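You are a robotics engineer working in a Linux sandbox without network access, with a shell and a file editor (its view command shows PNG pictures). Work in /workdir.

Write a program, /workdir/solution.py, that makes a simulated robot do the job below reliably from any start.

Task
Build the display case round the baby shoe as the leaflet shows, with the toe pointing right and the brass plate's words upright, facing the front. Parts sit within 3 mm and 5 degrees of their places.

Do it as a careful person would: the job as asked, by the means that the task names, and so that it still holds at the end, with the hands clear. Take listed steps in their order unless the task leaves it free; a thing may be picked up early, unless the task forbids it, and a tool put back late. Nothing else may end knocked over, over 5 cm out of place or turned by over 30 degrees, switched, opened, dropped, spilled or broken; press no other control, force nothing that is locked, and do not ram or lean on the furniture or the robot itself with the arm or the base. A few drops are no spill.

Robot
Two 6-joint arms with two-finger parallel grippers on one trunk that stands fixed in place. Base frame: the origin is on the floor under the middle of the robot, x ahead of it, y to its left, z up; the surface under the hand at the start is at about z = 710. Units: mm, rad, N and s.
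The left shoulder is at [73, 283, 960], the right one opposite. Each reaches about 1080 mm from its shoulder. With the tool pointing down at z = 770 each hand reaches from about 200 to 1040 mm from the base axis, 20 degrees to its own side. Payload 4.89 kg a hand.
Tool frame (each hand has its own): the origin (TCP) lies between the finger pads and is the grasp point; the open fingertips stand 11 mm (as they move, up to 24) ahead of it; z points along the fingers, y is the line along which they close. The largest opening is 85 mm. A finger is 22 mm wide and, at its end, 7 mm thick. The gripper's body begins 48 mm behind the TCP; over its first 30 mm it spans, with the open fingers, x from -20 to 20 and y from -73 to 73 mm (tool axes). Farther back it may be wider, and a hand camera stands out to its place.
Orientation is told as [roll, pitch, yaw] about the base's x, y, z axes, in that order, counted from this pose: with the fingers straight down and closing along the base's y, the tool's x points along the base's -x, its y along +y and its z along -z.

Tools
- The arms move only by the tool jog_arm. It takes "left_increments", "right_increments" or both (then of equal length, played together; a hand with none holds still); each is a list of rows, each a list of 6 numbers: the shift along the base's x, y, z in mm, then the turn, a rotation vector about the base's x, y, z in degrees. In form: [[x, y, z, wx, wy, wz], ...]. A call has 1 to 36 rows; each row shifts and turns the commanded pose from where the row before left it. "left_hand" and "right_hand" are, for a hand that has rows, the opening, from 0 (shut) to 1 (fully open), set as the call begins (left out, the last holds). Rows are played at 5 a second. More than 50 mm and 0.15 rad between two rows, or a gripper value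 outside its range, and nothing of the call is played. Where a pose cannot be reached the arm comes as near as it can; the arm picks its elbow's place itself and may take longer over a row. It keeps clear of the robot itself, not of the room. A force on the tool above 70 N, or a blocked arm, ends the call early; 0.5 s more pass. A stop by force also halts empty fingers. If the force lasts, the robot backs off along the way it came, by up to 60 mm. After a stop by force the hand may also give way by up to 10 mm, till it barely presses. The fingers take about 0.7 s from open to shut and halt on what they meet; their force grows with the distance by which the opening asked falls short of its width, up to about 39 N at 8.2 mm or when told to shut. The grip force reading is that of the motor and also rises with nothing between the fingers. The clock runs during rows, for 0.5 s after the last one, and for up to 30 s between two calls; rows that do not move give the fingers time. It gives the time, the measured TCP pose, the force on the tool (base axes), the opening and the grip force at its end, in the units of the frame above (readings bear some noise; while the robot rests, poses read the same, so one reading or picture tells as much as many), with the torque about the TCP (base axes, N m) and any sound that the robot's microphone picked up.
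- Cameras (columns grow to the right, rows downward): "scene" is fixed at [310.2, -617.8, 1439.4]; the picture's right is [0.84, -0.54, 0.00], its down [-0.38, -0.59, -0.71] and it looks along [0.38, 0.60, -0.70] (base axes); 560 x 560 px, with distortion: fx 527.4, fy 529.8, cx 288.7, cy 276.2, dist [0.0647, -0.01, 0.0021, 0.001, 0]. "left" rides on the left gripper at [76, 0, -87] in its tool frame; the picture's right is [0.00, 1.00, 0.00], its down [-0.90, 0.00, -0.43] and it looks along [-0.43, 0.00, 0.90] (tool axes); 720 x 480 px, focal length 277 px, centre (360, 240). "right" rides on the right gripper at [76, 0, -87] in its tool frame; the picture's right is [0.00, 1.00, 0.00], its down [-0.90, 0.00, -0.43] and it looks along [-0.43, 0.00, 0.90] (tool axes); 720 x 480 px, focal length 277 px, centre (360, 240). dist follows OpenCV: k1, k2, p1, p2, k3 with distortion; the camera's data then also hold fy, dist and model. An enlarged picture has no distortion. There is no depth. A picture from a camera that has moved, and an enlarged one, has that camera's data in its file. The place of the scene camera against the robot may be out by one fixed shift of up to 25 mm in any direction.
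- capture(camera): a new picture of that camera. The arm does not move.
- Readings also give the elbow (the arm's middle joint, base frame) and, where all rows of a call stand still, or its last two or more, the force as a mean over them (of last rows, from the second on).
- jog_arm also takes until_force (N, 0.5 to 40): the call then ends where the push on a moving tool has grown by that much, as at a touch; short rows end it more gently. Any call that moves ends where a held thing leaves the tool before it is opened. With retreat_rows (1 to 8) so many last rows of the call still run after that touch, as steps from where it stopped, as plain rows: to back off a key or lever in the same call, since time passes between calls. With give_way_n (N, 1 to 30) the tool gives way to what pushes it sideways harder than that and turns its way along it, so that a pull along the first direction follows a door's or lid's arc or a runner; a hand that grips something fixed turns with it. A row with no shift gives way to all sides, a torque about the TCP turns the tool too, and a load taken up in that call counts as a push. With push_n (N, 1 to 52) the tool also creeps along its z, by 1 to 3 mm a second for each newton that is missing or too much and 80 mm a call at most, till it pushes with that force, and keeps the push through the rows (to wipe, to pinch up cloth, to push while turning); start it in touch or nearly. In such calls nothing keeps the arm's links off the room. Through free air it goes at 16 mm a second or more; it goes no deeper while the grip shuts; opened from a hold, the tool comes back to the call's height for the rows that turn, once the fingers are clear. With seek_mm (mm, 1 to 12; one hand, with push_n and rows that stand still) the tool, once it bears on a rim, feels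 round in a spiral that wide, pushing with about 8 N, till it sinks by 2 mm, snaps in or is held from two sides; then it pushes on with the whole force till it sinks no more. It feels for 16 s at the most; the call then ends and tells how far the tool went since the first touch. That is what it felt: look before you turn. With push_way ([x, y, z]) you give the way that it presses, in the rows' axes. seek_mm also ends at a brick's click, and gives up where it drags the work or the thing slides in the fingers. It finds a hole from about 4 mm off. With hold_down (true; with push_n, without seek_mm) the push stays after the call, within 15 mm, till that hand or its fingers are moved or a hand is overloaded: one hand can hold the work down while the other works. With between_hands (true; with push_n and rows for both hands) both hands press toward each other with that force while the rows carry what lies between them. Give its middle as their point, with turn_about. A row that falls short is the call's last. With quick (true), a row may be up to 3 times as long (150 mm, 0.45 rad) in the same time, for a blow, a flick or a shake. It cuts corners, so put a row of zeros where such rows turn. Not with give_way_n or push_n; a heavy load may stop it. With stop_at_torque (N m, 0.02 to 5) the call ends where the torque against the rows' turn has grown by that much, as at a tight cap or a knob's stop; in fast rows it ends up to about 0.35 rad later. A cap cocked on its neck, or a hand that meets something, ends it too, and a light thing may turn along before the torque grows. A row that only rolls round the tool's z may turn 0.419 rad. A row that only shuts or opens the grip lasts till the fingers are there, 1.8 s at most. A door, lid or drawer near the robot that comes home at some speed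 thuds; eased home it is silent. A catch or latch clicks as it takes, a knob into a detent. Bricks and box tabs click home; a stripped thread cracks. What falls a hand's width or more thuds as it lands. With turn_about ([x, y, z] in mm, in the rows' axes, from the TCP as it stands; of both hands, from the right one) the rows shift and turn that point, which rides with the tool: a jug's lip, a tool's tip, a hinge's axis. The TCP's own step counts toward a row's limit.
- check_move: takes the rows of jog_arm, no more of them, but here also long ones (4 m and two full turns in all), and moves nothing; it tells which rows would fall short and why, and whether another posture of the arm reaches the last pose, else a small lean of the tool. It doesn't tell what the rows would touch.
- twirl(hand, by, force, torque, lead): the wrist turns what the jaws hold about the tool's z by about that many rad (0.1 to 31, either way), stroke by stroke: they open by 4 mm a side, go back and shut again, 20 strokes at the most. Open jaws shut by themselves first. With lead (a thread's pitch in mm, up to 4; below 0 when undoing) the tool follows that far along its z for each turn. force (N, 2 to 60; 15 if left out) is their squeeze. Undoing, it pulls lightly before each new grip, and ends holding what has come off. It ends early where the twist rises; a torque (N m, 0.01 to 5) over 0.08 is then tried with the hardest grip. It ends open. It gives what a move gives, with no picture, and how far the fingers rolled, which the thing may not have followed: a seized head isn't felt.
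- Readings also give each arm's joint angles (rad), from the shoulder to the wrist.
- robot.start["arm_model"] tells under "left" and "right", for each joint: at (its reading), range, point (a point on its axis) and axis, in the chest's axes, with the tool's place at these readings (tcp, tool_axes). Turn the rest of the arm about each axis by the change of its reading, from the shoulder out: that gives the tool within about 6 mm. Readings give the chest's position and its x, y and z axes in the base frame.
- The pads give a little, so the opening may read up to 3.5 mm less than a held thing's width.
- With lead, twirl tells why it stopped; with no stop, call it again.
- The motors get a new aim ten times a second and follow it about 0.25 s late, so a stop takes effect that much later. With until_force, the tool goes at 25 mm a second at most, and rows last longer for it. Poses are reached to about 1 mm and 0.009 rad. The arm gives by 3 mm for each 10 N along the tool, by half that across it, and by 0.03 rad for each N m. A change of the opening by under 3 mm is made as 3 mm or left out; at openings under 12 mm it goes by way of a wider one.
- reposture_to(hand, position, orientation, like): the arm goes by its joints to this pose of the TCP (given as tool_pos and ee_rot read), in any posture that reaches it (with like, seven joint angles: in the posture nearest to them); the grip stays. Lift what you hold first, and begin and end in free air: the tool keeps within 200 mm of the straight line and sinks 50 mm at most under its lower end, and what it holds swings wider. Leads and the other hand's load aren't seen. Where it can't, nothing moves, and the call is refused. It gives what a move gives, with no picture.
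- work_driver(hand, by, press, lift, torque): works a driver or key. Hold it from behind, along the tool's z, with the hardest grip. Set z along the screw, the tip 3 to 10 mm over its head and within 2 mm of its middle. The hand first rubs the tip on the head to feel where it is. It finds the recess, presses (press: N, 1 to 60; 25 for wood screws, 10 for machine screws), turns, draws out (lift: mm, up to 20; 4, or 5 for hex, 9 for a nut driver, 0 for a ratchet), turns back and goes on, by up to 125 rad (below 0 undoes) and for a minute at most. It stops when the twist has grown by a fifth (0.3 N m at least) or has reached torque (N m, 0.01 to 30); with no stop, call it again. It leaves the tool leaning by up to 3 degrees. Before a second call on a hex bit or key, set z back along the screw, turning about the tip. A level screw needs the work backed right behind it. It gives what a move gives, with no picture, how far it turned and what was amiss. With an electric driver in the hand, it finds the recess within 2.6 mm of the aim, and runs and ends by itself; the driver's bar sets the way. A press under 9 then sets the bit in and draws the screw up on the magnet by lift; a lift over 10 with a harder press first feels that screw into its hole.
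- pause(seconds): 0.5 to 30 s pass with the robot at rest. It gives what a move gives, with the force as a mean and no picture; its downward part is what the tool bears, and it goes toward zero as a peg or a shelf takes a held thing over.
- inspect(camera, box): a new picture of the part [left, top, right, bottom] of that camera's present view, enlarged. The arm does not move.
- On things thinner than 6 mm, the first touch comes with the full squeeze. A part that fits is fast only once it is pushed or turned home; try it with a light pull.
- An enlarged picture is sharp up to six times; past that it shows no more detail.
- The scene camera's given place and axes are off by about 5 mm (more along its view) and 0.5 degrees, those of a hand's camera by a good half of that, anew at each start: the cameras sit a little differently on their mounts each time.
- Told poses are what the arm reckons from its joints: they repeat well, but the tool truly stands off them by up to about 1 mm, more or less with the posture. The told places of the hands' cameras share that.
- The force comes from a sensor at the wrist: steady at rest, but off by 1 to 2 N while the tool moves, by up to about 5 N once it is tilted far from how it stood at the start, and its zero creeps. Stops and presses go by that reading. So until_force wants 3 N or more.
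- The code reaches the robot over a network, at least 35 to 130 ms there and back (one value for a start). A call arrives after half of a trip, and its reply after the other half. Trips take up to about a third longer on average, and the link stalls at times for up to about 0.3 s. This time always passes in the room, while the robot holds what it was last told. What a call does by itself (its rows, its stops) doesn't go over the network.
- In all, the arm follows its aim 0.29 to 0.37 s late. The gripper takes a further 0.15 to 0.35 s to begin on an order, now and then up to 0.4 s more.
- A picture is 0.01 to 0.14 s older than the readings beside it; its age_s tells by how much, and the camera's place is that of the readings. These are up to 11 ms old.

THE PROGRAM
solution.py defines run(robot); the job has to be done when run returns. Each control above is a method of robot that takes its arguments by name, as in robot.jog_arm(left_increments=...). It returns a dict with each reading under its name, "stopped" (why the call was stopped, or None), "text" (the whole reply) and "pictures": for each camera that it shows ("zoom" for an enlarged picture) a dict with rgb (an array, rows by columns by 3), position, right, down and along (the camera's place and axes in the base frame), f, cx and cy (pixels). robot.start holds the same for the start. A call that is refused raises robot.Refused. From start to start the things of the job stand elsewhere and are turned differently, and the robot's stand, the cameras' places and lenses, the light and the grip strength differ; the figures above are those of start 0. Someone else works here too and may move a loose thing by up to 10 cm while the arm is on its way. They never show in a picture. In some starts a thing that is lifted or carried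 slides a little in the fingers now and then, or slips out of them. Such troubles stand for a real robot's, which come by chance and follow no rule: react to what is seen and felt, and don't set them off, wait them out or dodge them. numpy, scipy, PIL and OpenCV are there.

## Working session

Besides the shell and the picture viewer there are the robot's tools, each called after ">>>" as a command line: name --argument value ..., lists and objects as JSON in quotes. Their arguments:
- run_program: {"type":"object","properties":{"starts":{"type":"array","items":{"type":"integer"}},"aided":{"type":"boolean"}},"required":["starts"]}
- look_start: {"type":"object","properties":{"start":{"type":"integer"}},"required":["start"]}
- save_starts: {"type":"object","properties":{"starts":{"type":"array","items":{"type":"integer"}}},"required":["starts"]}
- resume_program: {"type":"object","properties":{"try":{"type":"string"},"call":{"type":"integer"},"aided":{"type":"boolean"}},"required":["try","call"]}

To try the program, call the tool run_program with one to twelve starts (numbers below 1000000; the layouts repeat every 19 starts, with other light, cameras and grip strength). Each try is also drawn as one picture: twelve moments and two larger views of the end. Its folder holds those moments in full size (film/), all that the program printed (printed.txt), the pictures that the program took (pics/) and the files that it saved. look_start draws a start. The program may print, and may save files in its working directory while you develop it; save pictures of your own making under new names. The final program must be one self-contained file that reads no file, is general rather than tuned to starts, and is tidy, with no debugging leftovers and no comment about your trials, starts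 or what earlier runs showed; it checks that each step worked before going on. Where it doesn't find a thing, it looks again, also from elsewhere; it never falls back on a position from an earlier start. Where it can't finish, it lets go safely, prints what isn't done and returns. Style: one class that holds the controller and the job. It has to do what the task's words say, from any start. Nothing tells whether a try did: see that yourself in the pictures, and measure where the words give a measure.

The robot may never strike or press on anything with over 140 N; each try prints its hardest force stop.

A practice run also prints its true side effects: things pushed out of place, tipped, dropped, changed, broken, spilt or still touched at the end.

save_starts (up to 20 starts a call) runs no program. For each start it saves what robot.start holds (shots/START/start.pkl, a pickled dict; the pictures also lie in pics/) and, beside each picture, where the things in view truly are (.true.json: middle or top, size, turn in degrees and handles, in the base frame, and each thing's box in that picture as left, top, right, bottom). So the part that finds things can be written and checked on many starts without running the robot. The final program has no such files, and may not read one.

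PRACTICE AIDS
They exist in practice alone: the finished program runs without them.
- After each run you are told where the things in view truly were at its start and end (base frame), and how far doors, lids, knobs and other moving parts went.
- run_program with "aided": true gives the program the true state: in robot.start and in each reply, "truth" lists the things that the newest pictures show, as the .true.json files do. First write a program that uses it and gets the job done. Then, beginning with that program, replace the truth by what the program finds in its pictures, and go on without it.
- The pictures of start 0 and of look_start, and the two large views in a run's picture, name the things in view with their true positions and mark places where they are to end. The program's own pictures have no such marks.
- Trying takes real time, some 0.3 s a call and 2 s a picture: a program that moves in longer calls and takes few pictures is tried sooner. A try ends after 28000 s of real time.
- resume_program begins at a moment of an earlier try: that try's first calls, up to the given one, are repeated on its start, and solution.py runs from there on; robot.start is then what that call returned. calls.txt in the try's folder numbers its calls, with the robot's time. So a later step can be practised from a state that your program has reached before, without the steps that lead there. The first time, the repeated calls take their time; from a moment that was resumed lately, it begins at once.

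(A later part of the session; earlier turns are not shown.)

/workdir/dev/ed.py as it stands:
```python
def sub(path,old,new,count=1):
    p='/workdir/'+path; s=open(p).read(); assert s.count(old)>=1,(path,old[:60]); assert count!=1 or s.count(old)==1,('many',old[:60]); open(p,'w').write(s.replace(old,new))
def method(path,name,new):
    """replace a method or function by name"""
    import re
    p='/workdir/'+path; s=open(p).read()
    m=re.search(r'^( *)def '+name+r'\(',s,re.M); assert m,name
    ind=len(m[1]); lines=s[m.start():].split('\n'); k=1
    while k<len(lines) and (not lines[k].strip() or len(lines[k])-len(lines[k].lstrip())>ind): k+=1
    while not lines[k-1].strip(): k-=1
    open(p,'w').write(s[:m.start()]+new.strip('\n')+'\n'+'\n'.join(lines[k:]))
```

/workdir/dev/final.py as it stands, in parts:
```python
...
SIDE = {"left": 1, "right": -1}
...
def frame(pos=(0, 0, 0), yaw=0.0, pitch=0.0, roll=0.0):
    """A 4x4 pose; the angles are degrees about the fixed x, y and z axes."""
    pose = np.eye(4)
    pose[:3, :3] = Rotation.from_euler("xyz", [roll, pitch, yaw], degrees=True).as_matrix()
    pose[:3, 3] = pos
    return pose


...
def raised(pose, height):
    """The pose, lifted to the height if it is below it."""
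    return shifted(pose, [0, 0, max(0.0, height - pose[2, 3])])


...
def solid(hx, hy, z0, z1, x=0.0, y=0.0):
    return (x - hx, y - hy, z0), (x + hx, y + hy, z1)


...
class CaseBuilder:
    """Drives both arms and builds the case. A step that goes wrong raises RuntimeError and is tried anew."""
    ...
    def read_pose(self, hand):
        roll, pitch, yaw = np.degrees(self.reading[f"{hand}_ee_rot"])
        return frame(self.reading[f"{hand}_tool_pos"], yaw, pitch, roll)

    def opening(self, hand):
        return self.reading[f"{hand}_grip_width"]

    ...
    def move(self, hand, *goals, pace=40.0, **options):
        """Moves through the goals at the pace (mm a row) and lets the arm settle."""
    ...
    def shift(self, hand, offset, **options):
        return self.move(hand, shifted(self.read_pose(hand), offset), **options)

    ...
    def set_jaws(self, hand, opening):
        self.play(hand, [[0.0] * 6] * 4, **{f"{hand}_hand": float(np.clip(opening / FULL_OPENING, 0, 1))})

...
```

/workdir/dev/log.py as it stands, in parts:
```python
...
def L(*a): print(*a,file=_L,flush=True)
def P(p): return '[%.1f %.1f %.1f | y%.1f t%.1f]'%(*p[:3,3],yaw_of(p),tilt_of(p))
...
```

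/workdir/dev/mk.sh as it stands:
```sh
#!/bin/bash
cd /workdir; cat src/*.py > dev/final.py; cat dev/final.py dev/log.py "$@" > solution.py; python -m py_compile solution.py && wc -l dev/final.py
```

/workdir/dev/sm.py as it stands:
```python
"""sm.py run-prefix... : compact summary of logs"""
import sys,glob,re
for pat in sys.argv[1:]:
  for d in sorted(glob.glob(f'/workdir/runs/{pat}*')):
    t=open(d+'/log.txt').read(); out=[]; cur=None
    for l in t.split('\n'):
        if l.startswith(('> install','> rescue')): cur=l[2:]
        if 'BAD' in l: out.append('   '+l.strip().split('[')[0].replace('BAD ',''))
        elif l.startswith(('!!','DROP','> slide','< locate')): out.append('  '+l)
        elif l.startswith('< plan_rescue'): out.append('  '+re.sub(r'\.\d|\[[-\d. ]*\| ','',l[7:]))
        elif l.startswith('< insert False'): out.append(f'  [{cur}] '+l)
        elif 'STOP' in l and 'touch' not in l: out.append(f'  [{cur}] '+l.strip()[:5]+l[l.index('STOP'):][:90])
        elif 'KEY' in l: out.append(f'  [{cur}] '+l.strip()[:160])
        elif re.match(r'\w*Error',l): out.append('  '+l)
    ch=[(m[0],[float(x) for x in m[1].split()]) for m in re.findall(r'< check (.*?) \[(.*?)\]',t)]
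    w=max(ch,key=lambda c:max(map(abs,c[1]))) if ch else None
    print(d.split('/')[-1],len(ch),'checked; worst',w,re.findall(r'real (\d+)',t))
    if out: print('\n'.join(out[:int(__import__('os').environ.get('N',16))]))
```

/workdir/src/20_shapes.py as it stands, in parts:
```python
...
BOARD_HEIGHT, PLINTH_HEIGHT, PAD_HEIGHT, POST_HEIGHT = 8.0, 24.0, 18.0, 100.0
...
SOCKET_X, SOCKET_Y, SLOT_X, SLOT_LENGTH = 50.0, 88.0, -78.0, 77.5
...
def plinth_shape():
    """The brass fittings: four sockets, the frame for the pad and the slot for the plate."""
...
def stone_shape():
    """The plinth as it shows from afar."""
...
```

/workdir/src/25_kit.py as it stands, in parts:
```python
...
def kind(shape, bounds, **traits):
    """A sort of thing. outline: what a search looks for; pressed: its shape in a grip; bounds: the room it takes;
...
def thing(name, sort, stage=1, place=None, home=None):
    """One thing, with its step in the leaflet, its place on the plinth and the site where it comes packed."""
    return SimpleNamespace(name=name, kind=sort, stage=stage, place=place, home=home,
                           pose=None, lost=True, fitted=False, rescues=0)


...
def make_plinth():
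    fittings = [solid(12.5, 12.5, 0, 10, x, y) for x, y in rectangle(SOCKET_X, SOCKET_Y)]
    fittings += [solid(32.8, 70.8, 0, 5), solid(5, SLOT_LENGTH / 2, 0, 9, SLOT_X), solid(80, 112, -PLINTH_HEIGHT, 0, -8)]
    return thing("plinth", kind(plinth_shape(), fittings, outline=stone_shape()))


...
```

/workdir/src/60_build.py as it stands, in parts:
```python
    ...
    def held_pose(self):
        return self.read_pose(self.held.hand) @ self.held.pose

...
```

```bash
cd /workdir/dev; cat > _e.py <<'E'
from ed import *
sub('src/25_kit.py','''    fittings += [solid(32.8, 70.8, 0, 5), solid(5, SLOT_LENGTH / 2, 0, 9, SLOT_X), solid(80, 112, -PLINTH_HEIGHT, 0, -8)]
    return thing("plinth", kind(plinth_shape(), fittings, outline=stone_shape()))''','''    fittings += [solid(32.8, 70.8, 0, 5), solid(5, SLOT_LENGTH / 2, 0, 9, SLOT_X)]
    stone = solid(80, 112, -PLINTH_HEIGHT, 0, -8)
    return thing("plinth", kind(plinth_shape(), [*fittings, stone], outline=stone_shape()))''')
E
python _e.py
cat > inject2.py <<'E'

_carry=CaseBuilder.carry; _R={}; CAP=3000
def carry(self,goal):
    if not _R:
        g=_R['g']=np.random.default_rng(int(self.robot.start['pictures']['left']['rgb'].sum())%100000+1)
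        _R['todo']=['baby shoe'] if g.random()<0.7 else ['felt pad']; L('TODO',_R['todo'])
    part,hand=self.held.part,self.held.hand; g=_R['g']
    if part.name not in _R['todo']: return _carry(self,goal)
    _R['todo'].remove(part.name); self.shift(hand,[0,0,18],pace=4,until_force=20)
    a=self.read_pose(hand); b=goal@inv(self.held.pose); u=g.random() if part is self.shoe else 0.5+0.5*g.random(); p=a[:3,3]*(1-u)+b[:3,3]*u; p[2]=830; w=self.opening(hand)
    self.move(hand,raised(a,860),frame((*p[:2],860),0),frame(p,0,0,-SIDE[hand]*g.uniform(65,85)))
    L('DROP',part.name,'u %.2f'%u,P(self.held_pose()))
    self.set_jaws(hand,85); self.shift(hand,self.read_pose(hand)[:3,2]*70+[0,0,20]); self.shift(hand,[0,0,60]); self.move(hand,frame(self.read_pose(hand)[:3,3]))
    part.pose=frame(p); part.lost=True; self.held=None
    raise RuntimeError(f"the way of the {part.name} was cut short")
CaseBuilder.carry=carry
_adv=CaseBuilder.advance
def adv(self,due):
    if due[0].stage>3: raise SystemError('dev stop: shoe done')
    return _adv(self,due)
CaseBuilder.advance=adv
E
./mk.sh dev/inject2.py
```

```text
1734 dev/final.py
```

>>> run_program --starts '[221,229,237,236,241,231,235,233,224,225,226,227]' --aided true

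```text
start 221: the program ran to its end; ended at 458 s after 255 calls; force stops 0; side effects: none; picture: runs/030_start221/film.png
truly, at the start (base frame, mm): stone plinth middle [891.0, -45.0, 727.0], turned -94.0 degrees; felt pad middle [775.0, 209.0, 727.0], turned -94.0 degrees; baby shoe middle [775.0, -228.0, 743.0], turned -21.0 degrees; corner post middle [853.0, 329.0, 768.0], turned -94.0 degrees; corner post middle [849.0, 269.0, 768.0], turned -94.0 degrees; corner post middle [845.0, 209.0, 768.0], turned -94.0 degrees; corner post middle [840.0, 149.0, 768.0], turned -94.0 degrees; back panel middle [1013.0, 247.0, 767.0], turned -94.0 degrees; long pane middle [963.0, 251.0, 767.0], turned -94.0 degrees; short pane middle [916.0, 294.0, 767.0], turned -94.0 degrees; short pane middle [907.0, 174.0, 767.0], turned -94.0 degrees; case lid middle [917.0, -309.0, 741.0], turned -92.0 degrees; brass plate middle [720.0, -374.0, 734.0], turned -92.0 degrees; case lid board middle [837.0, -307.0, 722.0], turned -92.0 degrees; pane board middle [887.0, 236.0, 722.0], turned -94.0 degrees
truly, at the end (base frame, mm): stone plinth middle [804.0, -31.0, 727.0], turned -96.0 degrees; felt pad middle [812.0, -32.0, 743.0], turned -96.0 degrees; baby shoe middle [812.0, -33.0, 777.0], turned -97.0 degrees; corner post middle [853.0, 329.0, 768.0], turned -94.0 degrees; corner post middle [849.0, 269.0, 768.0], turned -94.0 degrees; corner post middle [845.0, 209.0, 768.0], turned -94.0 degrees; corner post middle [840.0, 149.0, 768.0], turned -94.0 degrees; back panel middle [1013.0, 247.0, 767.0], turned -94.0 degrees; long pane middle [963.0, 251.0, 767.0], turned -94.0 degrees; short pane middle [916.0, 294.0, 767.0], turned -94.0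 degrees; short pane middle [907.0, 174.0, 767.0], turned -94.0 degrees; case lid middle [917.0, -309.0, 741.0], turned -91.0 degrees; brass plate middle [734.0, -24.0, 750.0], turned -96.0 degrees; case lid board middle [837.0, -307.0, 722.0], turned -91.0 degrees; right desk drawer middle [796.0, -208.0, 615.0], slid to 0.0 (shut 0.0, open 260.0); pane board middle [887.0, 236.0, 722.0], turned -94.0 degrees
truly, parts that move: right desk drawer slides from 0 (shut) to 260 (open) mm: 0 at the start, 0 to 0 on the way, 0 at the end; left desk drawer slides from 0 (shut) to 260 (open) mm: 0 at the start, 0 to 0 on the way, 0 at the end
0].stage>3: raise SystemError('dev stop: shoe done')
                       ^^^^^^^^^^^^^^^^^^^^^^^^^^^^^^^^^^^^^^^^
SystemError: dev stop: shoe done

start 229: the program ran to its end; ended at 483 s after 276 calls; force stops 0; side effects: none; picture: runs/030_start229/film.png
truly, at the start (base frame, mm): stone plinth middle [906.0, 45.0, 727.0], turned -94.0 degrees; felt pad middle [717.0, 284.0, 727.0], turned -84.0 degrees; baby shoe middle [789.0, -157.0, 743.0], turned 26.0 degrees; corner post middle [774.0, 416.0, 768.0], turned -84.0 degrees; corner post middle [780.0, 356.0, 768.0], turned -84.0 degrees; corner post middle [786.0, 297.0, 768.0], turned -84.0 degrees; corner post middle [793.0, 237.0, 768.0], turned -84.0 degrees; back panel middle [945.0, 364.0, 767.0], turned -84.0 degrees; long pane middle [896.0, 359.0, 767.0], turned -84.0 degrees; short pane middle [842.0, 393.0, 767.0], turned -84.0 degrees; short pane middle [854.0, 274.0, 767.0], turned -84.0 degrees; case lid middle [940.0, -225.0, 741.0], turned -85.0 degrees; brass plate middle [752.0, -311.0, 734.0], turned -85.0 degrees; pane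 board middle [823.0, 331.0, 722.0], turned -84.0 degrees; left desk drawer middle [760.0, 374.0, 615.0], slid to 0.0 (shut 0.0, open 260.0); black tin lid middle [890.0, 535.0, 727.0], turned -71.0 degrees
truly, at the end (base frame, mm): stone plinth middle [803.0, 53.0, 727.0], turned -94.0 degrees; felt pad middle [811.0, 53.0, 743.0], turned -94.0 degrees; baby shoe middle [812.0, 51.0, 777.0], turned -95.0 degrees; corner post middle [774.0, 416.0, 768.0], turned -84.0 degrees; corner post middle [780.0, 356.0, 768.0], turned -84.0 degrees; corner post middle [786.0, 297.0, 768.0], turned -84.0 degrees; corner post middle [793.0, 237.0, 768.0], turned -84.0 degrees; back panel middle [945.0, 364.0, 767.0], turned -84.0 degrees; long pane middle [896.0, 359.0, 767.0], turned -84.0 degrees; short pane middle [842.0, 393.0, 767.0], turned -84.0 degrees; short pane middle [854.0, 274.0, 767.0], turned -84.0 degrees; case lid middle [940.0, -225.0, 741.0], turned -85.0 degrees; brass plate middle [734.0, 58.0, 750.0], turned -94.0 degrees; pane board middle [823.0, 331.0, 722.0], turned -84.0 degrees; sticker middle [1084.0, 167.0, 710.0], turned -74.0 degrees; case lid board middle [861.0, -232.0, 722.0], turned -85.0 degrees
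truly, parts that move: left desk drawer slides from 0 (shut) to 260 (open) mm: 0 at the start, 0 to 0 on the way, 0 at the end; right desk drawer slides from 0 (shut) to 260 (open) mm: 0 at the start, 0 to 0 on the way, 0 at the end
0].stage>3: raise SystemError('dev stop: shoe done')
                       ^^^^^^^^^^^^^^^^^^^^^^^^^^^^^^^^^^^^^^^^
SystemError: dev stop: shoe done

start 237: the program ran to its end; ended at 1967 s after 799 calls; force stops 0; side effects: none; picture: runs/030_start237/film.png
truly, at the start (base frame, mm): stone plinth middle [874.0, 16.0, 727.0], turned -86.0 degrees; felt pad middle [714.0, 280.0, 727.0], turned -88.0 degrees; baby shoe middle [748.0, -194.0, 743.0], turned 39.0 degrees; corner post middle [781.0, 407.0, 768.0], turned -88.0 degrees; corner post middle [782.0, 347.0, 768.0], turned -88.0 degrees; corner post middle [784.0, 287.0, 768.0], turned -88.0 degrees; corner post middle [786.0, 227.0, 768.0], turned -88.0 degrees; back panel middle [948.0, 342.0, 767.0], turned -88.0 degrees; long pane middle [898.0, 340.0, 767.0], turned -88.0 degrees; short pane middle [847.0, 379.0, 767.0], turned -88.0 degrees; short pane middle [850.0, 259.0, 767.0], turned -88.0 degrees; case lid middle [915.0, -248.0, 741.0], turned -85.0 degrees; brass plate middle [727.0, -335.0, 734.0], turned -85.0 degrees; case lid board middle [836.0, -255.0, 722.0], turned -85.0 degrees; pane board middle [823.0, 318.0, 722.0], turned -88.0 degrees; right desk drawer middle [778.0, -133.0, 615.0], slid to 0.0 (shut 0.0, open 260.0)
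truly, at the end (base frame, mm): stone plinth middle [813.0, 36.0, 727.0], turned -94.0 degrees; felt pad middle [821.0, 36.0, 743.0], turned -94.0 degrees; baby shoe middle [790.0, -127.0, 736.0], turned 17.0 degrees; corner post middle [781.0, 407.0, 768.0], turned -88.0 degrees; corner post middle [782.0, 347.0, 768.0], turned -88.0 degrees; corner post middle [784.0, 287.0, 768.0], turned -88.0 degrees; corner post middle [786.0, 227.0, 768.0], turned -88.0 degrees; back panel middle [948.0, 342.0, 767.0], turned -88.0 degrees; long pane middle [898.0, 340.0, 767.0], turned -88.0 degrees; short pane middle [847.0, 379.0, 767.0], turned -88.0 degrees; short pane middle [850.0, 259.0, 767.0], turned -88.0 degrees; case lid middle [915.0, -248.0, 741.0], turned -85.0 degrees; brass plate middle [744.0, 41.0, 750.0], turned -93.0 degrees; case lid board middle [836.0, -255.0, 722.0], turned -85.0 degrees; right desk drawer middle [778.0, -133.0, 615.0], slid to 0.0 (shut 0.0, open 260.0); display case leaflet middle [1152.0, -130.0, 843.0], turned -87.0 degrees
truly, parts that move: right desk drawer slides from 0 (shut) to 260 (open) mm: 0 at the start, 0 to 0 on the way, 0 at the end; left desk drawer slides from 0 (shut) to 260 (open) mm: 0 at the start, 0 to 0 on the way, 0 at the end
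ne 1847, in f
    if _t0[-1]-_t0[0]>CAP: raise TimeoutError('dev cap')
                           ^^^^^^^^^^^^^^^^^^^^^^^^^^^^^
TimeoutError: dev cap

start 236: the program ran to its end; ended at 450 s after 274 calls; force stops 0; side effects: none; picture: runs/030_start236/film.png
truly, at the start (base frame, mm): stone plinth middle [820.0, -232.0, 727.0], turned -108.0 degrees; felt pad middle [690.0, 46.0, 727.0], turned -97.0 degrees; baby shoe middle [663.0, -396.0, 743.0], turned 166.0 degrees; corner post middle [774.0, 162.0, 768.0], turned -97.0 degrees; corner post middle [767.0, 102.0, 768.0], turned -97.0 degrees; corner post middle [760.0, 43.0, 768.0], turned -97.0 degrees; corner post middle [753.0, -17.0, 768.0], turned -97.0 degrees; back panel middle [930.0, 73.0, 767.0], turned -97.0 degrees; long pane middle [880.0, 79.0, 767.0], turned -97.0 degrees; short pane middle [835.0, 124.0, 767.0], turned -97.0 degrees; short pane middle [821.0, 5.0, 767.0], turned -97.0 degrees; case lid middle [817.0, -498.0, 741.0], turned -97.0 degrees; brass plate middle [616.0, -544.0, 734.0], turned -97.0 degrees; case lid board middle [738.0, -488.0, 722.0], turned -97.0 degrees; right desk drawer middle [693.0, -372.0, 615.0], slid to 0.0 (shut 0.0, open 260.0); pane board middle [803.0, 68.0, 722.0], turned -97.0 degrees
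truly, at the end (base frame, mm): stone plinth middle [674.0, -188.0, 727.0], turned -112.0 degrees; felt pad middle [681.0, -192.0, 743.0], turned -112.0 degrees; baby shoe middle [682.0, -190.0, 777.0], turned -112.0 degrees; corner post middle [774.0, 162.0, 768.0], turned -97.0 degrees; corner post middle [767.0, 102.0, 768.0], turned -97.0 degrees; corner post middle [760.0, 43.0, 768.0], turned -97.0 degrees; corner post middle [753.0, -17.0, 768.0], turned -97.0 degrees; back panel middle [930.0, 73.0, 767.0], turned -97.0 degrees; long pane middle [880.0, 79.0, 767.0], turned -97.0 degrees; short pane middle [835.0, 124.0, 767.0], turned -97.0 degrees; short pane middle [821.0, 5.0, 767.0], turned -97.0 degrees; case lid middle [817.0, -498.0, 741.0], turned -97.0 degrees; brass plate middle [609.0, -162.0, 750.0], turned -112.0 degrees; case lid board middle [738.0, -488.0, 722.0], turned -97.0 degrees; pane board middle [803.0, 68.0, 722.0], turned -97.0 degrees; right desk drawer middle [693.0, -372.0, 615.0], slid to 0.0 (shut 0.0, open 260.0)
truly, parts that move: right desk drawer slides from 0 (shut) to 260 (open) mm: 0 at the start, 0 to 0 on the way, 0 at the end; left desk drawer slides from 0 (shut) to 260 (open) mm: 0 at the start, 0 to 0 on the way, 0 at the end
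0].stage>3: raise SystemError('dev stop: shoe done')
                       ^^^^^^^^^^^^^^^^^^^^^^^^^^^^^^^^^^^^^^^^
SystemError: dev stop: shoe done

start 241: the program ran to its end; ended at 463 s after 280 calls; force stops 0; side effects: none; picture: runs/030_start241/film.png
truly, at the start (base frame, mm): stone plinth middle [832.0, -152.0, 727.0], turned -92.0 degrees; felt pad middle [706.0, 98.0, 727.0], turned -92.0 degrees; baby shoe middle [718.0, -377.0, 743.0], turned 115.0 degrees; corner post middle [781.0, 221.0, 768.0], turned -92.0 degrees; corner post middle [779.0, 161.0, 768.0], turned -92.0 degrees; corner post middle [777.0, 101.0, 768.0], turned -92.0 degrees; corner post middle [774.0, 41.0, 768.0], turned -92.0 degrees; back panel middle [943.0, 144.0, 767.0], turned -92.0 degrees; long pane middle [893.0, 146.0, 767.0], turned -92.0 degrees; short pane middle [845.0, 188.0, 767.0], turned -92.0 degrees; short pane middle [840.0, 68.0, 767.0], turned -92.0 degrees; case lid middle [859.0, -421.0, 741.0], turned -90.0 degrees; brass plate middle [664.0, -492.0, 734.0], turned -90.0 degrees; case lid board middle [779.0, -422.0, 722.0], turned -90.0 degrees; right desk drawer middle [742.0, -318.0, 615.0], slid to 0.0 (shut 0.0, open 260.0); pane board middle [818.0, 129.0, 722.0], turned -92.0 degrees
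truly, at the end (base frame, mm): stone plinth middle [717.0, -143.0, 727.0], turned -93.0 degrees; felt pad middle [724.0, -143.0, 743.0], turned -93.0 degrees; baby shoe middle [725.0, -144.0, 777.0], turned -93.0 degrees; corner post middle [781.0, 221.0, 768.0], turned -92.0 degrees; corner post middle [779.0, 161.0, 768.0], turned -92.0 degrees; corner post middle [777.0, 101.0, 768.0], turned -92.0 degrees; corner post middle [774.0, 41.0, 768.0], turned -92.0 degrees; back panel middle [943.0, 144.0, 767.0], turned -92.0 degrees; long pane middle [893.0, 146.0, 767.0], turned -92.0 degrees; short pane middle [845.0, 188.0, 767.0], turned -92.0 degrees; short pane middle [840.0, 68.0, 767.0], turned -92.0 degrees; case lid middle [859.0, -421.0, 741.0], turned -90.0 degrees; brass plate middle [647.0, -139.0, 750.0], turned -93.0 degrees; case lid board middle [779.0, -422.0, 722.0], turned -90.0 degrees; right desk drawer middle [742.0, -318.0, 615.0], slid to 0.0 (shut 0.0, open 260.0); pane board middle [818.0, 129.0, 722.0], turned -92.0 degrees
truly, parts that move: right desk drawer slides from 0 (shut) to 260 (open) mm: 0 at the start, 0 to 0 on the way, 0 at the end; left desk drawer slides from 0 (shut) to 260 (open) mm: 0 at the start, 0 to 0 on the way, 0 at the end
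0].stage>3: raise SystemError('dev stop: shoe done')
                       ^^^^^^^^^^^^^^^^^^^^^^^^^^^^^^^^^^^^^^^^
SystemError: dev stop: shoe done

start 231: the program ran to its end; ended at 736 s after 388 calls; force stops 0; side effects: none; picture: runs/030_start231/film.png
truly, at the start (base frame, mm): stone plinth middle [828.0, -59.0, 727.0], turned -92.0 degrees; felt pad middle [703.0, 191.0, 727.0], turned -92.0 degrees; baby shoe middle [701.0, -241.0, 743.0], turned -161.0 degrees; corner post middle [778.0, 313.0, 768.0], turned -92.0 degrees; corner post middle [776.0, 254.0, 768.0], turned -92.0 degrees; corner post middle [773.0, 194.0, 768.0], turned -92.0 degrees; corner post middle [771.0, 134.0, 768.0], turned -92.0 degrees; back panel middle [940.0, 237.0, 767.0], turned -92.0 degrees; long pane middle [890.0, 239.0, 767.0], turned -92.0 degrees; short pane middle [842.0, 281.0, 767.0], turned -92.0 degrees; short pane middle [837.0, 161.0, 767.0], turned -92.0 degrees; case lid middle [855.0, -336.0, 741.0], turned -94.0 degrees; brass plate middle [656.0, -393.0, 734.0], turned -94.0 degrees; case lid board middle [775.0, -331.0, 722.0], turned -94.0 degrees; right desk drawer middle [737.0, -225.0, 615.0], slid to 0.0 (shut 0.0, open 260.0); pane board middle [815.0, 222.0, 722.0], turned -92.0 degrees
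truly, at the end (base frame, mm): stone plinth middle [796.0, -56.0, 727.0], turned -93.0 degrees; felt pad middle [804.0, -57.0, 743.0], turned -93.0 degrees; baby shoe middle [804.0, -56.0, 777.0], turned -93.0 degrees; corner post middle [778.0, 313.0, 768.0], turned -92.0 degrees; corner post middle [776.0, 254.0, 768.0], turned -92.0 degrees; corner post middle [773.0, 194.0, 768.0], turned -92.0 degrees; corner post middle [771.0, 134.0, 768.0], turned -92.0 degrees; back panel middle [940.0, 237.0, 767.0], turned -92.0 degrees; long pane middle [890.0, 239.0, 767.0], turned -92.0 degrees; short pane middle [842.0, 281.0, 767.0], turned -92.0 degrees; short pane middle [837.0, 161.0, 767.0], turned -92.0 degrees; case lid middle [855.0, -336.0, 741.0], turned -94.0 degrees; brass plate middle [727.0, -53.0, 750.0], turned -93.0 degrees; case lid board middle [775.0, -331.0, 722.0], turned -94.0 degrees; sticker middle [1048.0, 22.0, 710.0], turned -83.0 degrees; pane board middle [815.0, 222.0, 722.0], turned -92.0 degrees
truly, parts that move: right desk drawer slides from 0 (shut) to 260 (open) mm: 0 at the start, 0 to 0 on the way, 0 at the end; left desk drawer slides from 0 (shut) to 260 (open) mm: 0 at the start, 0 to 0 on the way, 0 at the end
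0].stage>3: raise SystemError('dev stop: shoe done')
                       ^^^^^^^^^^^^^^^^^^^^^^^^^^^^^^^^^^^^^^^^
SystemError: dev stop: shoe done

start 235: the program ran to its end; ended at 605 s after 337 calls; force stops 0; side effects: none; picture: runs/030_start235/film.png
truly, at the start (base frame, mm): stone plinth middle [826.0, 116.0, 727.0], turned -91.0 degrees; felt pad middle [639.0, 359.0, 727.0], turned -84.0 degrees; baby shoe middle [735.0, -113.0, 743.0], turned 121.0 degrees; corner post middle [696.0, 491.0, 768.0], turned -84.0 degrees; corner post middle [702.0, 431.0, 768.0], turned -84.0 degrees; corner post middle [708.0, 371.0, 768.0], turned -84.0 degrees; corner post middle [714.0, 312.0, 768.0], turned -84.0 degrees; back panel middle [867.0, 437.0, 767.0], turned -84.0 degrees; long pane middle [817.0, 432.0, 767.0], turned -84.0 degrees; short pane middle [764.0, 467.0, 767.0], turned -84.0 degrees; short pane middle [776.0, 348.0, 767.0], turned -84.0 degrees; case lid middle [879.0, -144.0, 741.0], turned -84.0 degrees; brass plate middle [692.0, -233.0, 734.0], turned -84.0 degrees; case lid board middle [800.0, -152.0, 722.0], turned -84.0 degrees; right desk drawer middle [731.0, -48.0, 615.0], slid to 0.0 (shut 0.0, open 260.0)
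truly, at the end (base frame, mm): stone plinth middle [749.0, 126.0, 727.0], turned -93.0 degrees; felt pad middle [756.0, 125.0, 743.0], turned -93.0 degrees; baby shoe middle [758.0, 125.0, 777.0], turned -93.0 degrees; corner post middle [696.0, 491.0, 768.0], turned -84.0 degrees; corner post middle [702.0, 431.0, 768.0], turned -84.0 degrees; corner post middle [708.0, 371.0, 768.0], turned -84.0 degrees; corner post middle [714.0, 312.0, 768.0], turned -84.0 degrees; back panel middle [867.0, 437.0, 767.0], turned -84.0 degrees; long pane middle [817.0, 432.0, 767.0], turned -84.0 degrees; short pane middle [764.0, 467.0, 767.0], turned -84.0 degrees; short pane middle [776.0, 348.0, 767.0], turned -84.0 degrees; case lid middle [880.0, -144.0, 741.0], turned -84.0 degrees; brass plate middle [679.0, 129.0, 750.0], turned -92.0 degrees; case lid board middle [800.0, -152.0, 722.0], turned -84.0 degrees; right desk drawer middle [731.0, -48.0, 615.0], slid to 0.0 (shut 0.0, open 260.0); pane board middle [745.0, 405.0, 722.0], turned -84.0 degrees
truly, parts that move: right desk drawer slides from 0 (shut) to 260 (open) mm: 0 at the start, 0 to 0 on the way, 0 at the end; left desk drawer slides from 0 (shut) to 260 (open) mm: 0 at the start, 0 to 0 on the way, 0 at the end
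0].stage>3: raise SystemError('dev stop: shoe done')
                       ^^^^^^^^^^^^^^^^^^^^^^^^^^^^^^^^^^^^^^^^
SystemError: dev stop: shoe done

start 233: the program ran to its end; ended at 373 s after 206 calls; force stops 0; side effects: none; picture: runs/030_start233/film.png
truly, at the start (base frame, mm): stone plinth middle [817.0, -20.0, 727.0], turned -85.0 degrees; felt pad middle [668.0, 240.0, 727.0], turned -92.0 degrees; baby shoe middle [705.0, -254.0, 743.0], turned -66.0 degrees; corner post middle [742.0, 363.0, 768.0], turned -92.0 degrees; corner post middle [740.0, 303.0, 768.0], turned -92.0 degrees; corner post middle [738.0, 243.0, 768.0], turned -92.0 degrees; corner post middle [736.0, 183.0, 768.0], turned -92.0 degrees; back panel middle [905.0, 287.0, 767.0], turned -92.0 degrees; long pane middle [855.0, 289.0, 767.0], turned -92.0 degrees; short pane middle [806.0, 331.0, 767.0], turned -92.0 degrees; short pane middle [802.0, 211.0, 767.0], turned -92.0 degrees; case lid middle [834.0, -291.0, 741.0], turned -90.0 degrees; brass plate middle [639.0, -361.0, 734.0], turned -90.0 degrees; case lid board middle [754.0, -291.0, 722.0], turned -90.0 degrees; right desk drawer middle [706.0, -176.0, 615.0], slid to 0.0 (shut 0.0, open 260.0); pane board middle [779.0, 271.0, 722.0], turned -92.0 degrees
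truly, at the end (base frame, mm): stone plinth middle [806.0, -12.0, 727.0], turned -87.0 degrees; felt pad middle [814.0, -12.0, 743.0], turned -86.0 degrees; baby shoe middle [814.0, -11.0, 777.0], turned -87.0 degrees; corner post middle [742.0, 363.0, 768.0], turned -92.0 degrees; corner post middle [740.0, 303.0, 768.0], turned -92.0 degrees; corner post middle [738.0, 243.0, 768.0], turned -92.0 degrees; corner post middle [736.0, 183.0, 768.0], turned -92.0 degrees; back panel middle [905.0, 287.0, 767.0], turned -92.0 degrees; long pane middle [855.0, 289.0, 767.0], turned -92.0 degrees; short pane middle [806.0, 331.0, 767.0], turned -92.0 degrees; short pane middle [802.0, 211.0, 767.0], turned -92.0 degrees; case lid middle [834.0, -291.0, 741.0], turned -90.0 degrees; brass plate middle [734.0, -16.0, 750.0], turned -87.0 degrees; display case leaflet middle [1066.0, -197.0, 843.0], turned -102.0 degrees; sticker middle [1015.0, 74.0, 710.0], turned -82.0 degrees; case lid board middle [754.0, -291.0, 722.0], turned -90.0 degrees
truly, parts that move: right desk drawer slides from 0 (shut) to 260 (open) mm: 0 at the start, 0 to 0 on the way, 0 at the end; left desk drawer slides from 0 (shut) to 260 (open) mm: 0 at the start, 0 to 0 on the way, 0 at the end
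0].stage>3: raise SystemError('dev stop: shoe done')
                       ^^^^^^^^^^^^^^^^^^^^^^^^^^^^^^^^^^^^^^^^
SystemError: dev stop: shoe done

start 224: the program ran to its end; ended at 346 s after 190 calls; force stops 0; side effects: none; picture: runs/030_start224/film.png
truly, at the start (base frame, mm): stone plinth middle [726.0, -130.0, 727.0], turned -97.0 degrees; felt pad middle [594.0, 144.0, 727.0], turned -95.0 degrees; baby shoe middle [572.0, -318.0, 743.0], turned 6.0 degrees; corner post middle [674.0, 262.0, 768.0], turned -95.0 degrees; corner post middle [669.0, 202.0, 768.0], turned -95.0 degrees; corner post middle [664.0, 143.0, 768.0], turned -95.0 degrees; corner post middle [659.0, 83.0, 768.0], turned -95.0 degrees; back panel middle [832.0, 178.0, 767.0], turned -95.0 degrees; long pane middle [783.0, 183.0, 767.0], turned -95.0 degrees; short pane middle [736.0, 227.0, 767.0], turned -95.0 degrees; short pane middle [726.0, 107.0, 767.0], turned -95.0 degrees; case lid middle [719.0, -393.0, 741.0], turned -90.0 degrees; brass plate middle [525.0, -464.0, 734.0], turned -90.0 degrees; pane board middle [706.0, 169.0, 722.0], turned -95.0 degrees; case lid board middle [639.0, -394.0, 722.0], turned -90.0 degrees; black tin lid middle [800.0, 347.0, 727.0], turned -109.0 degrees
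truly, at the end (base frame, mm): stone plinth middle [726.0, -130.0, 727.0], turned -97.0 degrees; felt pad middle [734.0, -132.0, 743.0], turned -97.0 degrees; baby shoe middle [735.0, -132.0, 777.0], turned -97.0 degrees; corner post middle [674.0, 262.0, 768.0], turned -95.0 degrees; corner post middle [669.0, 202.0, 768.0], turned -95.0 degrees; corner post middle [664.0, 143.0, 768.0], turned -95.0 degrees; corner post middle [659.0, 83.0, 768.0], turned -95.0 degrees; back panel middle [832.0, 178.0, 767.0], turned -95.0 degrees; long pane middle [783.0, 183.0, 767.0], turned -95.0 degrees; short pane middle [736.0, 227.0, 767.0], turned -95.0 degrees; short pane middle [726.0, 107.0, 767.0], turned -95.0 degrees; case lid middle [719.0, -393.0, 741.0], turned -90.0 degrees; brass plate middle [656.0, -122.0, 750.0], turned -96.0 degrees; display case leaflet middle [961.0, -336.0, 843.0], turned -98.0 degrees; sticker middle [931.0, -41.0, 710.0], turned -85.0 degrees; case lid board middle [639.0, -394.0, 722.0], turned -90.0 degrees
truly, parts that move: right desk drawer slides from 0 (shut) to 260 (open) mm: 0 at the start, 0 to 0 on the way, 0 at the end; left desk drawer slides from 0 (shut) to 260 (open) mm: 0 at the start, 0 to 0 on the way, 0 at the end
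0].stage>3: raise SystemError('dev stop: shoe done')
                       ^^^^^^^^^^^^^^^^^^^^^^^^^^^^^^^^^^^^^^^^
SystemError: dev stop: shoe done

start 225: the program ran to its end; ended at 812 s after 432 calls; force stops 0; side effects: none; picture: runs/030_start225/film.png
truly, at the start (base frame, mm): stone plinth middle [786.0, -151.0, 727.0], turned -98.0 degrees; felt pad middle [677.0, 114.0, 727.0], turned -97.0 degrees; baby shoe middle [645.0, -355.0, 743.0], turned -77.0 degrees; corner post middle [761.0, 230.0, 768.0], turned -97.0 degrees; corner post middle [754.0, 170.0, 768.0], turned -97.0 degrees; corner post middle [747.0, 111.0, 768.0], turned -97.0 degrees; corner post middle [740.0, 51.0, 768.0], turned -97.0 degrees; back panel middle [917.0, 141.0, 767.0], turned -97.0 degrees; long pane middle [867.0, 147.0, 767.0], turned -97.0 degrees; short pane middle [822.0, 192.0, 767.0], turned -97.0 degrees; short pane middle [808.0, 73.0, 767.0], turned -97.0 degrees; case lid middle [789.0, -430.0, 741.0], turned -92.0 degrees; brass plate middle [591.0, -493.0, 734.0], turned -92.0 degrees; pane board middle [791.0, 136.0, 722.0], turned -97.0 degrees; left desk drawer middle [738.0, 192.0, 615.0], slid to 0.0 (shut 0.0, open 260.0); black tin lid middle [910.0, 300.0, 727.0], turned -103.0 degrees
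truly, at the end (base frame, mm): stone plinth middle [729.0, -143.0, 727.0], turned -98.0 degrees; felt pad middle [737.0, -144.0, 743.0], turned -98.0 degrees; baby shoe middle [737.0, -144.0, 777.0], turned -98.0 degrees; corner post middle [761.0, 230.0, 768.0], turned -97.0 degrees; corner post middle [754.0, 170.0, 768.0], turned -97.0 degrees; corner post middle [747.0, 111.0, 768.0], turned -97.0 degrees; corner post middle [740.0, 51.0, 768.0], turned -97.0 degrees; back panel middle [917.0, 141.0, 767.0], turned -97.0 degrees; long pane middle [867.0, 147.0, 767.0], turned -97.0 degrees; short pane middle [822.0, 192.0, 767.0], turned -97.0 degrees; short pane middle [808.0, 73.0, 767.0], turned -97.0 degrees; case lid middle [789.0, -430.0, 741.0], turned -92.0 degrees; brass plate middle [660.0, -134.0, 750.0], turned -98.0 degrees; case lid board middle [709.0, -427.0, 722.0], turned -92.0 degrees; right desk drawer middle [680.0, -304.0, 615.0], slid to 0.0 (shut 0.0, open 260.0); pane board middle [791.0, 136.0, 722.0], turned -97.0 degrees
truly, parts that move: left desk drawer slides from 0 (shut) to 260 (open) mm: 0 at the start, 0 to 0 on the way, 0 at the end; right desk drawer slides from 0 (shut) to 260 (open) mm: 0 at the start, 0 to 0 on the way, 0 at the end
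0].stage>3: raise SystemError('dev stop: shoe done')
                       ^^^^^^^^^^^^^^^^^^^^^^^^^^^^^^^^^^^^^^^^
SystemError: dev stop: shoe done

start 226: the program ran to its end; ended at 346 s after 200 calls; force stops 0; side effects: none; picture: runs/030_start226/film.png
truly, at the start (base frame, mm): stone plinth middle [742.0, -76.0, 727.0], turned -92.0 degrees; felt pad middle [606.0, 181.0, 727.0], turned -92.0 degrees; baby shoe middle [618.0, -260.0, 743.0], turned -166.0 degrees; corner post middle [680.0, 304.0, 768.0], turned -92.0 degrees; corner post middle [678.0, 244.0, 768.0], turned -92.0 degrees; corner post middle [676.0, 184.0, 768.0], turned -92.0 degrees; corner post middle [674.0, 124.0, 768.0], turned -92.0 degrees; back panel middle [843.0, 228.0, 767.0], turned -92.0 degrees; long pane middle [793.0, 230.0, 767.0], turned -92.0 degrees; short pane middle [744.0, 271.0, 767.0], turned -92.0 degrees; short pane middle [740.0, 151.0, 767.0], turned -92.0 degrees; case lid middle [768.0, -352.0, 741.0], turned -88.0 degrees; brass plate middle [575.0, -430.0, 734.0], turned -88.0 degrees; pane board middle [717.0, 212.0, 722.0], turned -92.0 degrees; case lid board middle [688.0, -355.0, 722.0], turned -88.0 degrees; black tin lid middle [820.0, 401.0, 727.0], turned -84.0 degrees
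truly, at the end (base frame, mm): stone plinth middle [742.0, -76.0, 727.0], turned -92.0 degrees; felt pad middle [750.0, -77.0, 743.0], turned -91.0 degrees; baby shoe middle [750.0, -76.0, 777.0], turned -92.0 degrees; corner post middle [680.0, 304.0, 768.0], turned -92.0 degrees; corner post middle [678.0, 244.0, 768.0], turned -92.0 degrees; corner post middle [676.0, 184.0, 768.0], turned -92.0 degrees; corner post middle [674.0, 124.0, 768.0], turned -92.0 degrees; back panel middle [843.0, 228.0, 767.0], turned -92.0 degrees; long pane middle [793.0, 230.0, 767.0], turned -92.0 degrees; short pane middle [744.0, 271.0, 767.0], turned -92.0 degrees; short pane middle [740.0, 151.0, 767.0], turned -92.0 degrees; case lid middle [768.0, -352.0, 741.0], turned -88.0 degrees; brass plate middle [672.0, -73.0, 750.0], turned -92.0 degrees; sticker middle [953.0, 14.0, 710.0], turned -82.0 degrees; case lid board middle [688.0, -355.0, 722.0], turned -88.0 degrees; display case leaflet middle [1023.0, -274.0, 843.0], turned -89.0 degrees
truly, parts that move: right desk drawer slides from 0 (shut) to 260 (open) mm: 0 at the start, 0 to 0 on the way, 0 at the end; left desk drawer slides from 0 (shut) to 260 (open) mm: 0 at the start, 0 to 0 on the way, 0 at the end
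0].stage>3: raise SystemError('dev stop: shoe done')
                       ^^^^^^^^^^^^^^^^^^^^^^^^^^^^^^^^^^^^^^^^
SystemError: dev stop: shoe done

start 227: the program ran to its end; ended at 751 s after 416 calls; force stops 0; side effects: none; picture: runs/030_start227/film.png
truly, at the start (base frame, mm): stone plinth middle [803.0, -14.0, 727.0], turned -86.0 degrees; felt pad middle [659.0, 251.0, 727.0], turned -92.0 degrees; baby shoe middle [667.0, -233.0, 743.0], turned 165.0 degrees; corner post middle [734.0, 374.0, 768.0], turned -92.0 degrees; corner post middle [731.0, 314.0, 768.0], turned -92.0 degrees; corner post middle [729.0, 254.0, 768.0], turned -92.0 degrees; corner post middle [727.0, 194.0, 768.0], turned -92.0 degrees; back panel middle [896.0, 298.0, 767.0], turned -92.0 degrees; long pane middle [846.0, 300.0, 767.0], turned -92.0 degrees; short pane middle [797.0, 342.0, 767.0], turned -92.0 degrees; short pane middle [793.0, 222.0, 767.0], turned -92.0 degrees; case lid middle [816.0, -288.0, 741.0], turned -95.0 degrees; brass plate middle [615.0, -341.0, 734.0], turned -95.0 degrees; pane board middle [770.0, 283.0, 722.0], turned -92.0 degrees; black tin lid middle [858.0, 488.0, 727.0], turned -96.0 degrees; black polish tin middle [858.0, 488.0, 719.0], turned -96.0 degrees
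truly, at the end (base frame, mm): stone plinth middle [803.0, -14.0, 727.0], turned -86.0 degrees; felt pad middle [810.0, -13.0, 743.0], turned -86.0 degrees; baby shoe middle [811.0, -13.0, 777.0], turned -86.0 degrees; corner post middle [734.0, 374.0, 768.0], turned -92.0 degrees; corner post middle [731.0, 314.0, 768.0], turned -92.0 degrees; corner post middle [729.0, 254.0, 768.0], turned -92.0 degrees; corner post middle [727.0, 194.0, 768.0], turned -90.0 degrees; back panel middle [896.0, 298.0, 767.0], turned -92.0 degrees; long pane middle [846.0, 300.0, 767.0], turned -92.0 degrees; short pane middle [797.0, 342.0, 767.0], turned -92.0 degrees; short pane middle [793.0, 222.0, 767.0], turned -92.0 degrees; case lid middle [816.0, -288.0, 741.0], turned -95.0 degrees; brass plate middle [733.0, -18.0, 750.0], turned -86.0 degrees; display case leaflet middle [1059.0, -176.0, 843.0], turned -95.0 degrees; case lid board middle [736.0, -281.0, 722.0], turned -95.0 degrees; sticker middle [1005.0, 84.0, 710.0], turned -83.0 degrees
truly, parts that move: right desk drawer slides from 0 (shut) to 260 (open) mm: 0 at the start, 0 to 0 on the way, 0 at the end; left desk drawer slides from 0 (shut) to 260 (open) mm: 0 at the start, 0 to 0 on the way, 0 at the end
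0].stage>3: raise SystemError('dev stop: shoe done')
                       ^^^^^^^^^^^^^^^^^^^^^^^^^^^^^^^^^^^^^^^^
SystemError: dev stop: shoe done
```

```bash
cd /workdir/dev; N=22 python sm.py 030 | cut -c1-160; for f in ../runs/030_*/log.txt; do grep "> pull_plinth" -A12 $f | grep -A1 "_hand=0.00" | tail -1 | cut -c1-170; done
```

```text
030_start221 3 checked; worst ('baby shoe', [0.36, -0.82, 0.06, 0.0, -0.04, -1.51]) ['712']
  [None] c58 tSTOP row 17 (right hand): the held thing left the tool
   #30 plinth s=0.31 n=1114 p=0.69 
  !! c61 the plinth is not where it should be
  DROP baby shoe u 0.47 [791.0 -105.6 824.3 | y92.1 t76.4]
  !! c179 the way of the baby shoe was cut short
  < locate True [788.2 -101.0 750.7 | y109.9 t13.4] fitted=False
  !! c255 dev stop: shoe done
  SystemError: dev stop: shoe done
030_start224 3 checked; worst ('brass plate', [0.24, 0.27, -0.87, -0.02, 0.0, 0.08]) ['563']
  DROP baby shoe u 0.97 [727.0 -106.7 821.4 | y90.8 t71.0]
  !! c114 the way of the baby shoe was cut short
  < locate True [720.6 -93.3 752.0 | y103.0 t0.4] fitted=False
  !! c190 dev stop: shoe done
  SystemError: dev stop: shoe done
030_start225 4 checked; worst ('brass plate', [-0.02, -0.24, -1.06, -0.01, 0.01, -0.1]) ['1269']
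  [None] c58 tSTOP row 16 (right hand): the held thing left the tool
   #30 plinth s=0.47 n=1088 p=0.70 
  !! c61 the plinth is not where it should be
   #50 felt pad s=0.52 n=126 p=0.53 
  !! c102 the felt pad is not where it should be
  < locate True [682.0 168.3 716.2 | y-6.9 t0.6] fitted=False
  [install baby shoe c208] c216 STOP row 4 (right hand): the held thing left the tool
  DROP baby shoe u 0.60 [698.1 -199.5 816.9 | y-89.7 t66.6]
  !! c222 the way of the baby shoe was cut short
  < locate True [692.9 -195.7 750.4 | y-92.9 t11.6] fitted=False
  [install baby shoe c271] c279 STOP row 4 (right hand): the held thing left the tool
  [install baby shoe c271] c280 STOP row 7 (right hand): the held thing left the tool
  !! c280 the way of the baby shoe was cut short
  < locate True [631.4 -383.2 718.3 | y-63.1 t0.2] fitted=False
  < locate True [659.8 -133.8 733.9 | y-7.7 t7.6] fitted=False
  !! c432 dev stop: shoe done
  SystemError: dev stop: shoe done
030_start226 3 checked; worst ('felt pad', [-0.63, 0.69, 0.94, -0.01, -0.09, 0.22]) ['566']
  DROP baby shoe u 0.65 [701.6 -109.2 821.9 | y-90.1 t76.7]
  !! c117 the way of the baby shoe was cut short
  < locate True [706.9 -106.6 760.0 | y-111.6 t8.4] fitted=False
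  !! c200 dev stop: shoe done
  SystemError: dev stop: shoe done
030_start227 3 checked; worst ('felt pad', [-1.25, 0.59, 0.7, -0.09, -0.11, -0.28]) ['1164']
  [install felt pad c49] c59 tSTOP row 7 (left hand): the held thing left the tool
  !! c59 the way of the felt pad was cut short
  < locate True [660.9 250.6 716.5 | y-2.2 t0.7] fitted=False
  [install felt pad c114] c125 STOP row 5 (left hand): the held thing left the tool
  !! c125 the way of the felt pad was cut short
  < locate True [662.2 242.8 717.4 | y-2.9 t1.2] fitted=False
  [install baby shoe c249] c258 STOP row 5 (right hand): the held thing left the tool
  DROP baby shoe u 0.10 [681.4 -180.1 823.5 | y-90.6 t79.3]
  !! c263 the way of the baby shoe was cut short
  < locate True [665.0 -234.5 718.2 | y-106.1 t0.3] fitted=False
  [install baby shoe c312] c320 STOP row 4 (right hand): the held thing left the tool
  [install baby shoe c312] c321 STOP row 7 (right hand): the held thing left the tool
  !! c321 the way of the baby shoe was cut short
  < locate True [661.6 -226.7 718.2 | y-67.0 t0.1] fitted=False
  !! c416 dev stop: shoe done
  SystemError: dev stop: shoe done
030_start229 3 checked; worst ('baby shoe', [0.55, -1.27, 0.14, 0.01, 0.04, -0.87]) ['768']
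  [None] c57 tSTOP row 16 (left hand): the held thing left the tool
   #30 plinth s=0.35 n=1090 p=0.55 
  !! c60 the plinth is not where it should be
  [None] c92 tSTOP row 16 (left hand): the held thing left the tool
   #48 plinth s=0.48 n=1088 p=0.73 
  !! c95 the plinth is not where it should be
  DROP baby shoe u 0.80 [805.1 40.4 818.6 | y89.5 t68.1]
  !! c197 the way of the baby shoe was cut short
  < locate True [800.2 49.2 751.3 | y101.7 t0.1] fitted=False
  !! c276 dev stop: shoe done
  SystemError: dev stop: shoe done
030_start231 4 checked; worst ('brass plate', [0.71, 0.14, -1.16, -0.04, 0.0, -0.13]) ['1157']
  DROP baby shoe u 0.71 [773.3 -80.5 823.1 | y-91.9 t77.1]
  !! c135 the way of the baby shoe was cut short
  < locate True [770.0 -67.6 758.9 | y-110.3 t7.2] fitted=False
   #61 brass plate s=0.71 n=65 p=0.24 
  < locate True [726.8 -52.7 734.2 | y-2.9 t7.8] fitted=False
  rescue right cost 1 rank 1 skew 0 hand y-21 t21] -> y26 t15] part y-63 t0]
  < locate True [701.6 -280.7 718.4 | y-63.0 t0.1] fitted=False
  [install baby shoe c279] c289 STOP row 13 (right hand): the held thing left the tool
  !! c289 the way of the baby shoe was cut short
  < locate True [655.2 -307.5 718.2 | y-57.1 t0.1] fitted=False
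  !! c388 dev stop: shoe done
  SystemError: dev stop: shoe done
030_start233 3 checked; worst ('felt pad', [-0.82, 0.49, 0.98, -0.12, -0.1, 0.32]) ['596']
  DROP baby shoe u 0.69 [778.8 -59.0 821.7 | y-91.1 t76.6]
  !! c131 the way of the baby shoe was cut short
  < locate True [777.4 -49.8 759.0 | y-111.9 t8.0] fitted=False
  !! c206 dev stop: shoe done
  SystemError: dev stop: shoe done
030_start235 3 checked; worst ('felt pad', [-0.8, 1.13, 0.88, 0.01, -0.1, 0.12]) ['969']
  [None] c57 tSTOP row 15 (left hand): the held thing left the tool
   #30 plinth s=0.36 n=1090 p=0.62 
  !! c60 the plinth is not where it should be
  DROP baby shoe u 0.18 [739.5 -39.8 819.2 | y-91.7 t72.0]
  !! c175 the way of the baby shoe was cut short
  < locate True [731.0 -41.6 717.7 | y-130.0 t12.9] fitted=False
  [install baby shoe c223] c234 STOP row 23 (right hand): the held thing left the tool
  !! c234 the way of the baby shoe was cut short
  < locate True [701.7 -126.2 717.0 | y-59.6 t0.1] fitted=False
  !! c337 dev stop: shoe done
  SystemError: dev stop: shoe done
030_start236 3 checked; worst ('baby shoe', [-0.18, 1.03, 0.03, -0.04, -0.02, -0.41]) ['728']
  [None] c58 tSTOP row 15 (right hand): the held thing left the tool
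   #30 plinth s=0.27 n=1090 p=0.63 
  !! c61 the plinth is not where it should be
   #47 plinth s=0.29 n=878 p=0.32 
  !! c90 the plinth is not where it should be
  DROP baby shoe u 0.94 [679.4 -173.0 826.2 | y-89.0 t84.6]
  !! c196 the way of the baby shoe was cut short
  < locate True [682.7 -173.6 751.8 | y-104.8 t0.4] fitted=False
  !! c274 dev stop: shoe done
  SystemError: dev stop: shoe done
030_start237 2 checked; worst ('brass plate', [0.28, 0.07, -0.83, -0.02, 0.0, 0.13]) ['3004']
  [None] c57 tSTOP row 14 (left hand): the held thing left the tool
   #30 plinth s=0.28 n=1088 p=0.63 
  !! c60 the plinth is not where it should be
  DROP baby shoe u 0.34 [772.2 -88.6 821.0 | y89.6 t69.5]
  !! c160 the way of the baby shoe was cut short
  < locate False  fitted=False
  < locate False  fitted=False
  < locate False  fitted=False
  < locate False  fitted=False
  < locate False  fitted=False
  < locate False  fitted=False
  < locate False  fitted=False
  < locate False  fitted=False
  < locate False  fitted=False
  < locate False  fitted=False
  < locate False  fitted=False
  !! c373 the baby shoe is nowhere to be seen
  < locate False  fitted=False
  < locate False  fitted=False
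  < locate False  fitted=False
  < locate False  fitted=False
  < locate False  fitted=False
030_start241 3 checked; worst ('felt pad', [-1.1, 0.46, 0.58, -0.14, -0.07, -0.46]) ['747']
  [None] c58 tSTOP row 15 (right hand): the held thing left the tool
   #30 plinth s=0.30 n=1090 p=0.65 
  !! c61 the plinth is not where it should be
  [None] c93 tSTOP row 15 (right hand): the held thing left the tool
   #48 plinth s=0.27 n=1090 p=0.65 
  !! c96 the plinth is not where it should be
  [install baby shoe c190] c200 STOP row 3 (right hand): the held thing left the tool
  DROP baby shoe u 0.09 [717.8 -377.4 822.1 | y-154.9 t0.3]
  !! c204 the way of the baby shoe was cut short
  < locate True [716.0 -372.0 719.1 | y-157.3 t0.1] fitted=False
  !! c280 dev stop: shoe done
  SystemError: dev stop: shoe done
    c131 t=217 r d=[-14.72   3.55  -0.  ] at [732.9 -23.5 753.9 | y-5.8 t30.3] F [9.8, -1.8, 0.7] w 77.2 
    c93 t=138 r d=[-14.72   3.09   0.01] at [659.0 -134.0 753.6 | y-7.7 t30.0] F [7.9, 1.2, -0.5] w 77.2 
    c127 t=189 l d=[-25.03   0.41   0.02] at [730.1 58.4 752.4 | y-3.9 t30.2] F [7.6, 0.9, -1.2] w 77.2 
    c58 t=83 r d=[-44.81   5.42   0.03] at [715.5 -52.9 752.1 | y-2.9 t30.0] F [8.0, -2.0, 1.3] w 77.2 
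    c58 t=82 r d=[-16.19  12.77   0.01] at [733.4 -16.4 753.0 | y3.9 t30.2] F [3.9, -8.1, -0.7] w 77.2 
    c103 t=154 l d=[-14.9    2.61   0.02] at [678.1 129.2 753.5 | y-2.4 t30.0] F [7.2, 0.2, -0.4] w 77.2 
    c122 t=169 r d=[-15.06  35.47  -0.04] at [605.9 -161.0 751.7 | y-18.5 t30.0] F [1.1, -6.9, -0.2] w 77.5 
    c92 t=133 l d=[-36.24 -10.88   0.07] at [736.5 41.8 751.2 | y-4.6 t30.0] F [5.0, 6.8, -0.1] w 77.7 
    c128 t=181 r d=[-44.83   4.54   0.14] at [638.6 -138.5 753.0 | y-3.2 t30.0] F [7.8, -0.3, -0.9] w 77.1 
```

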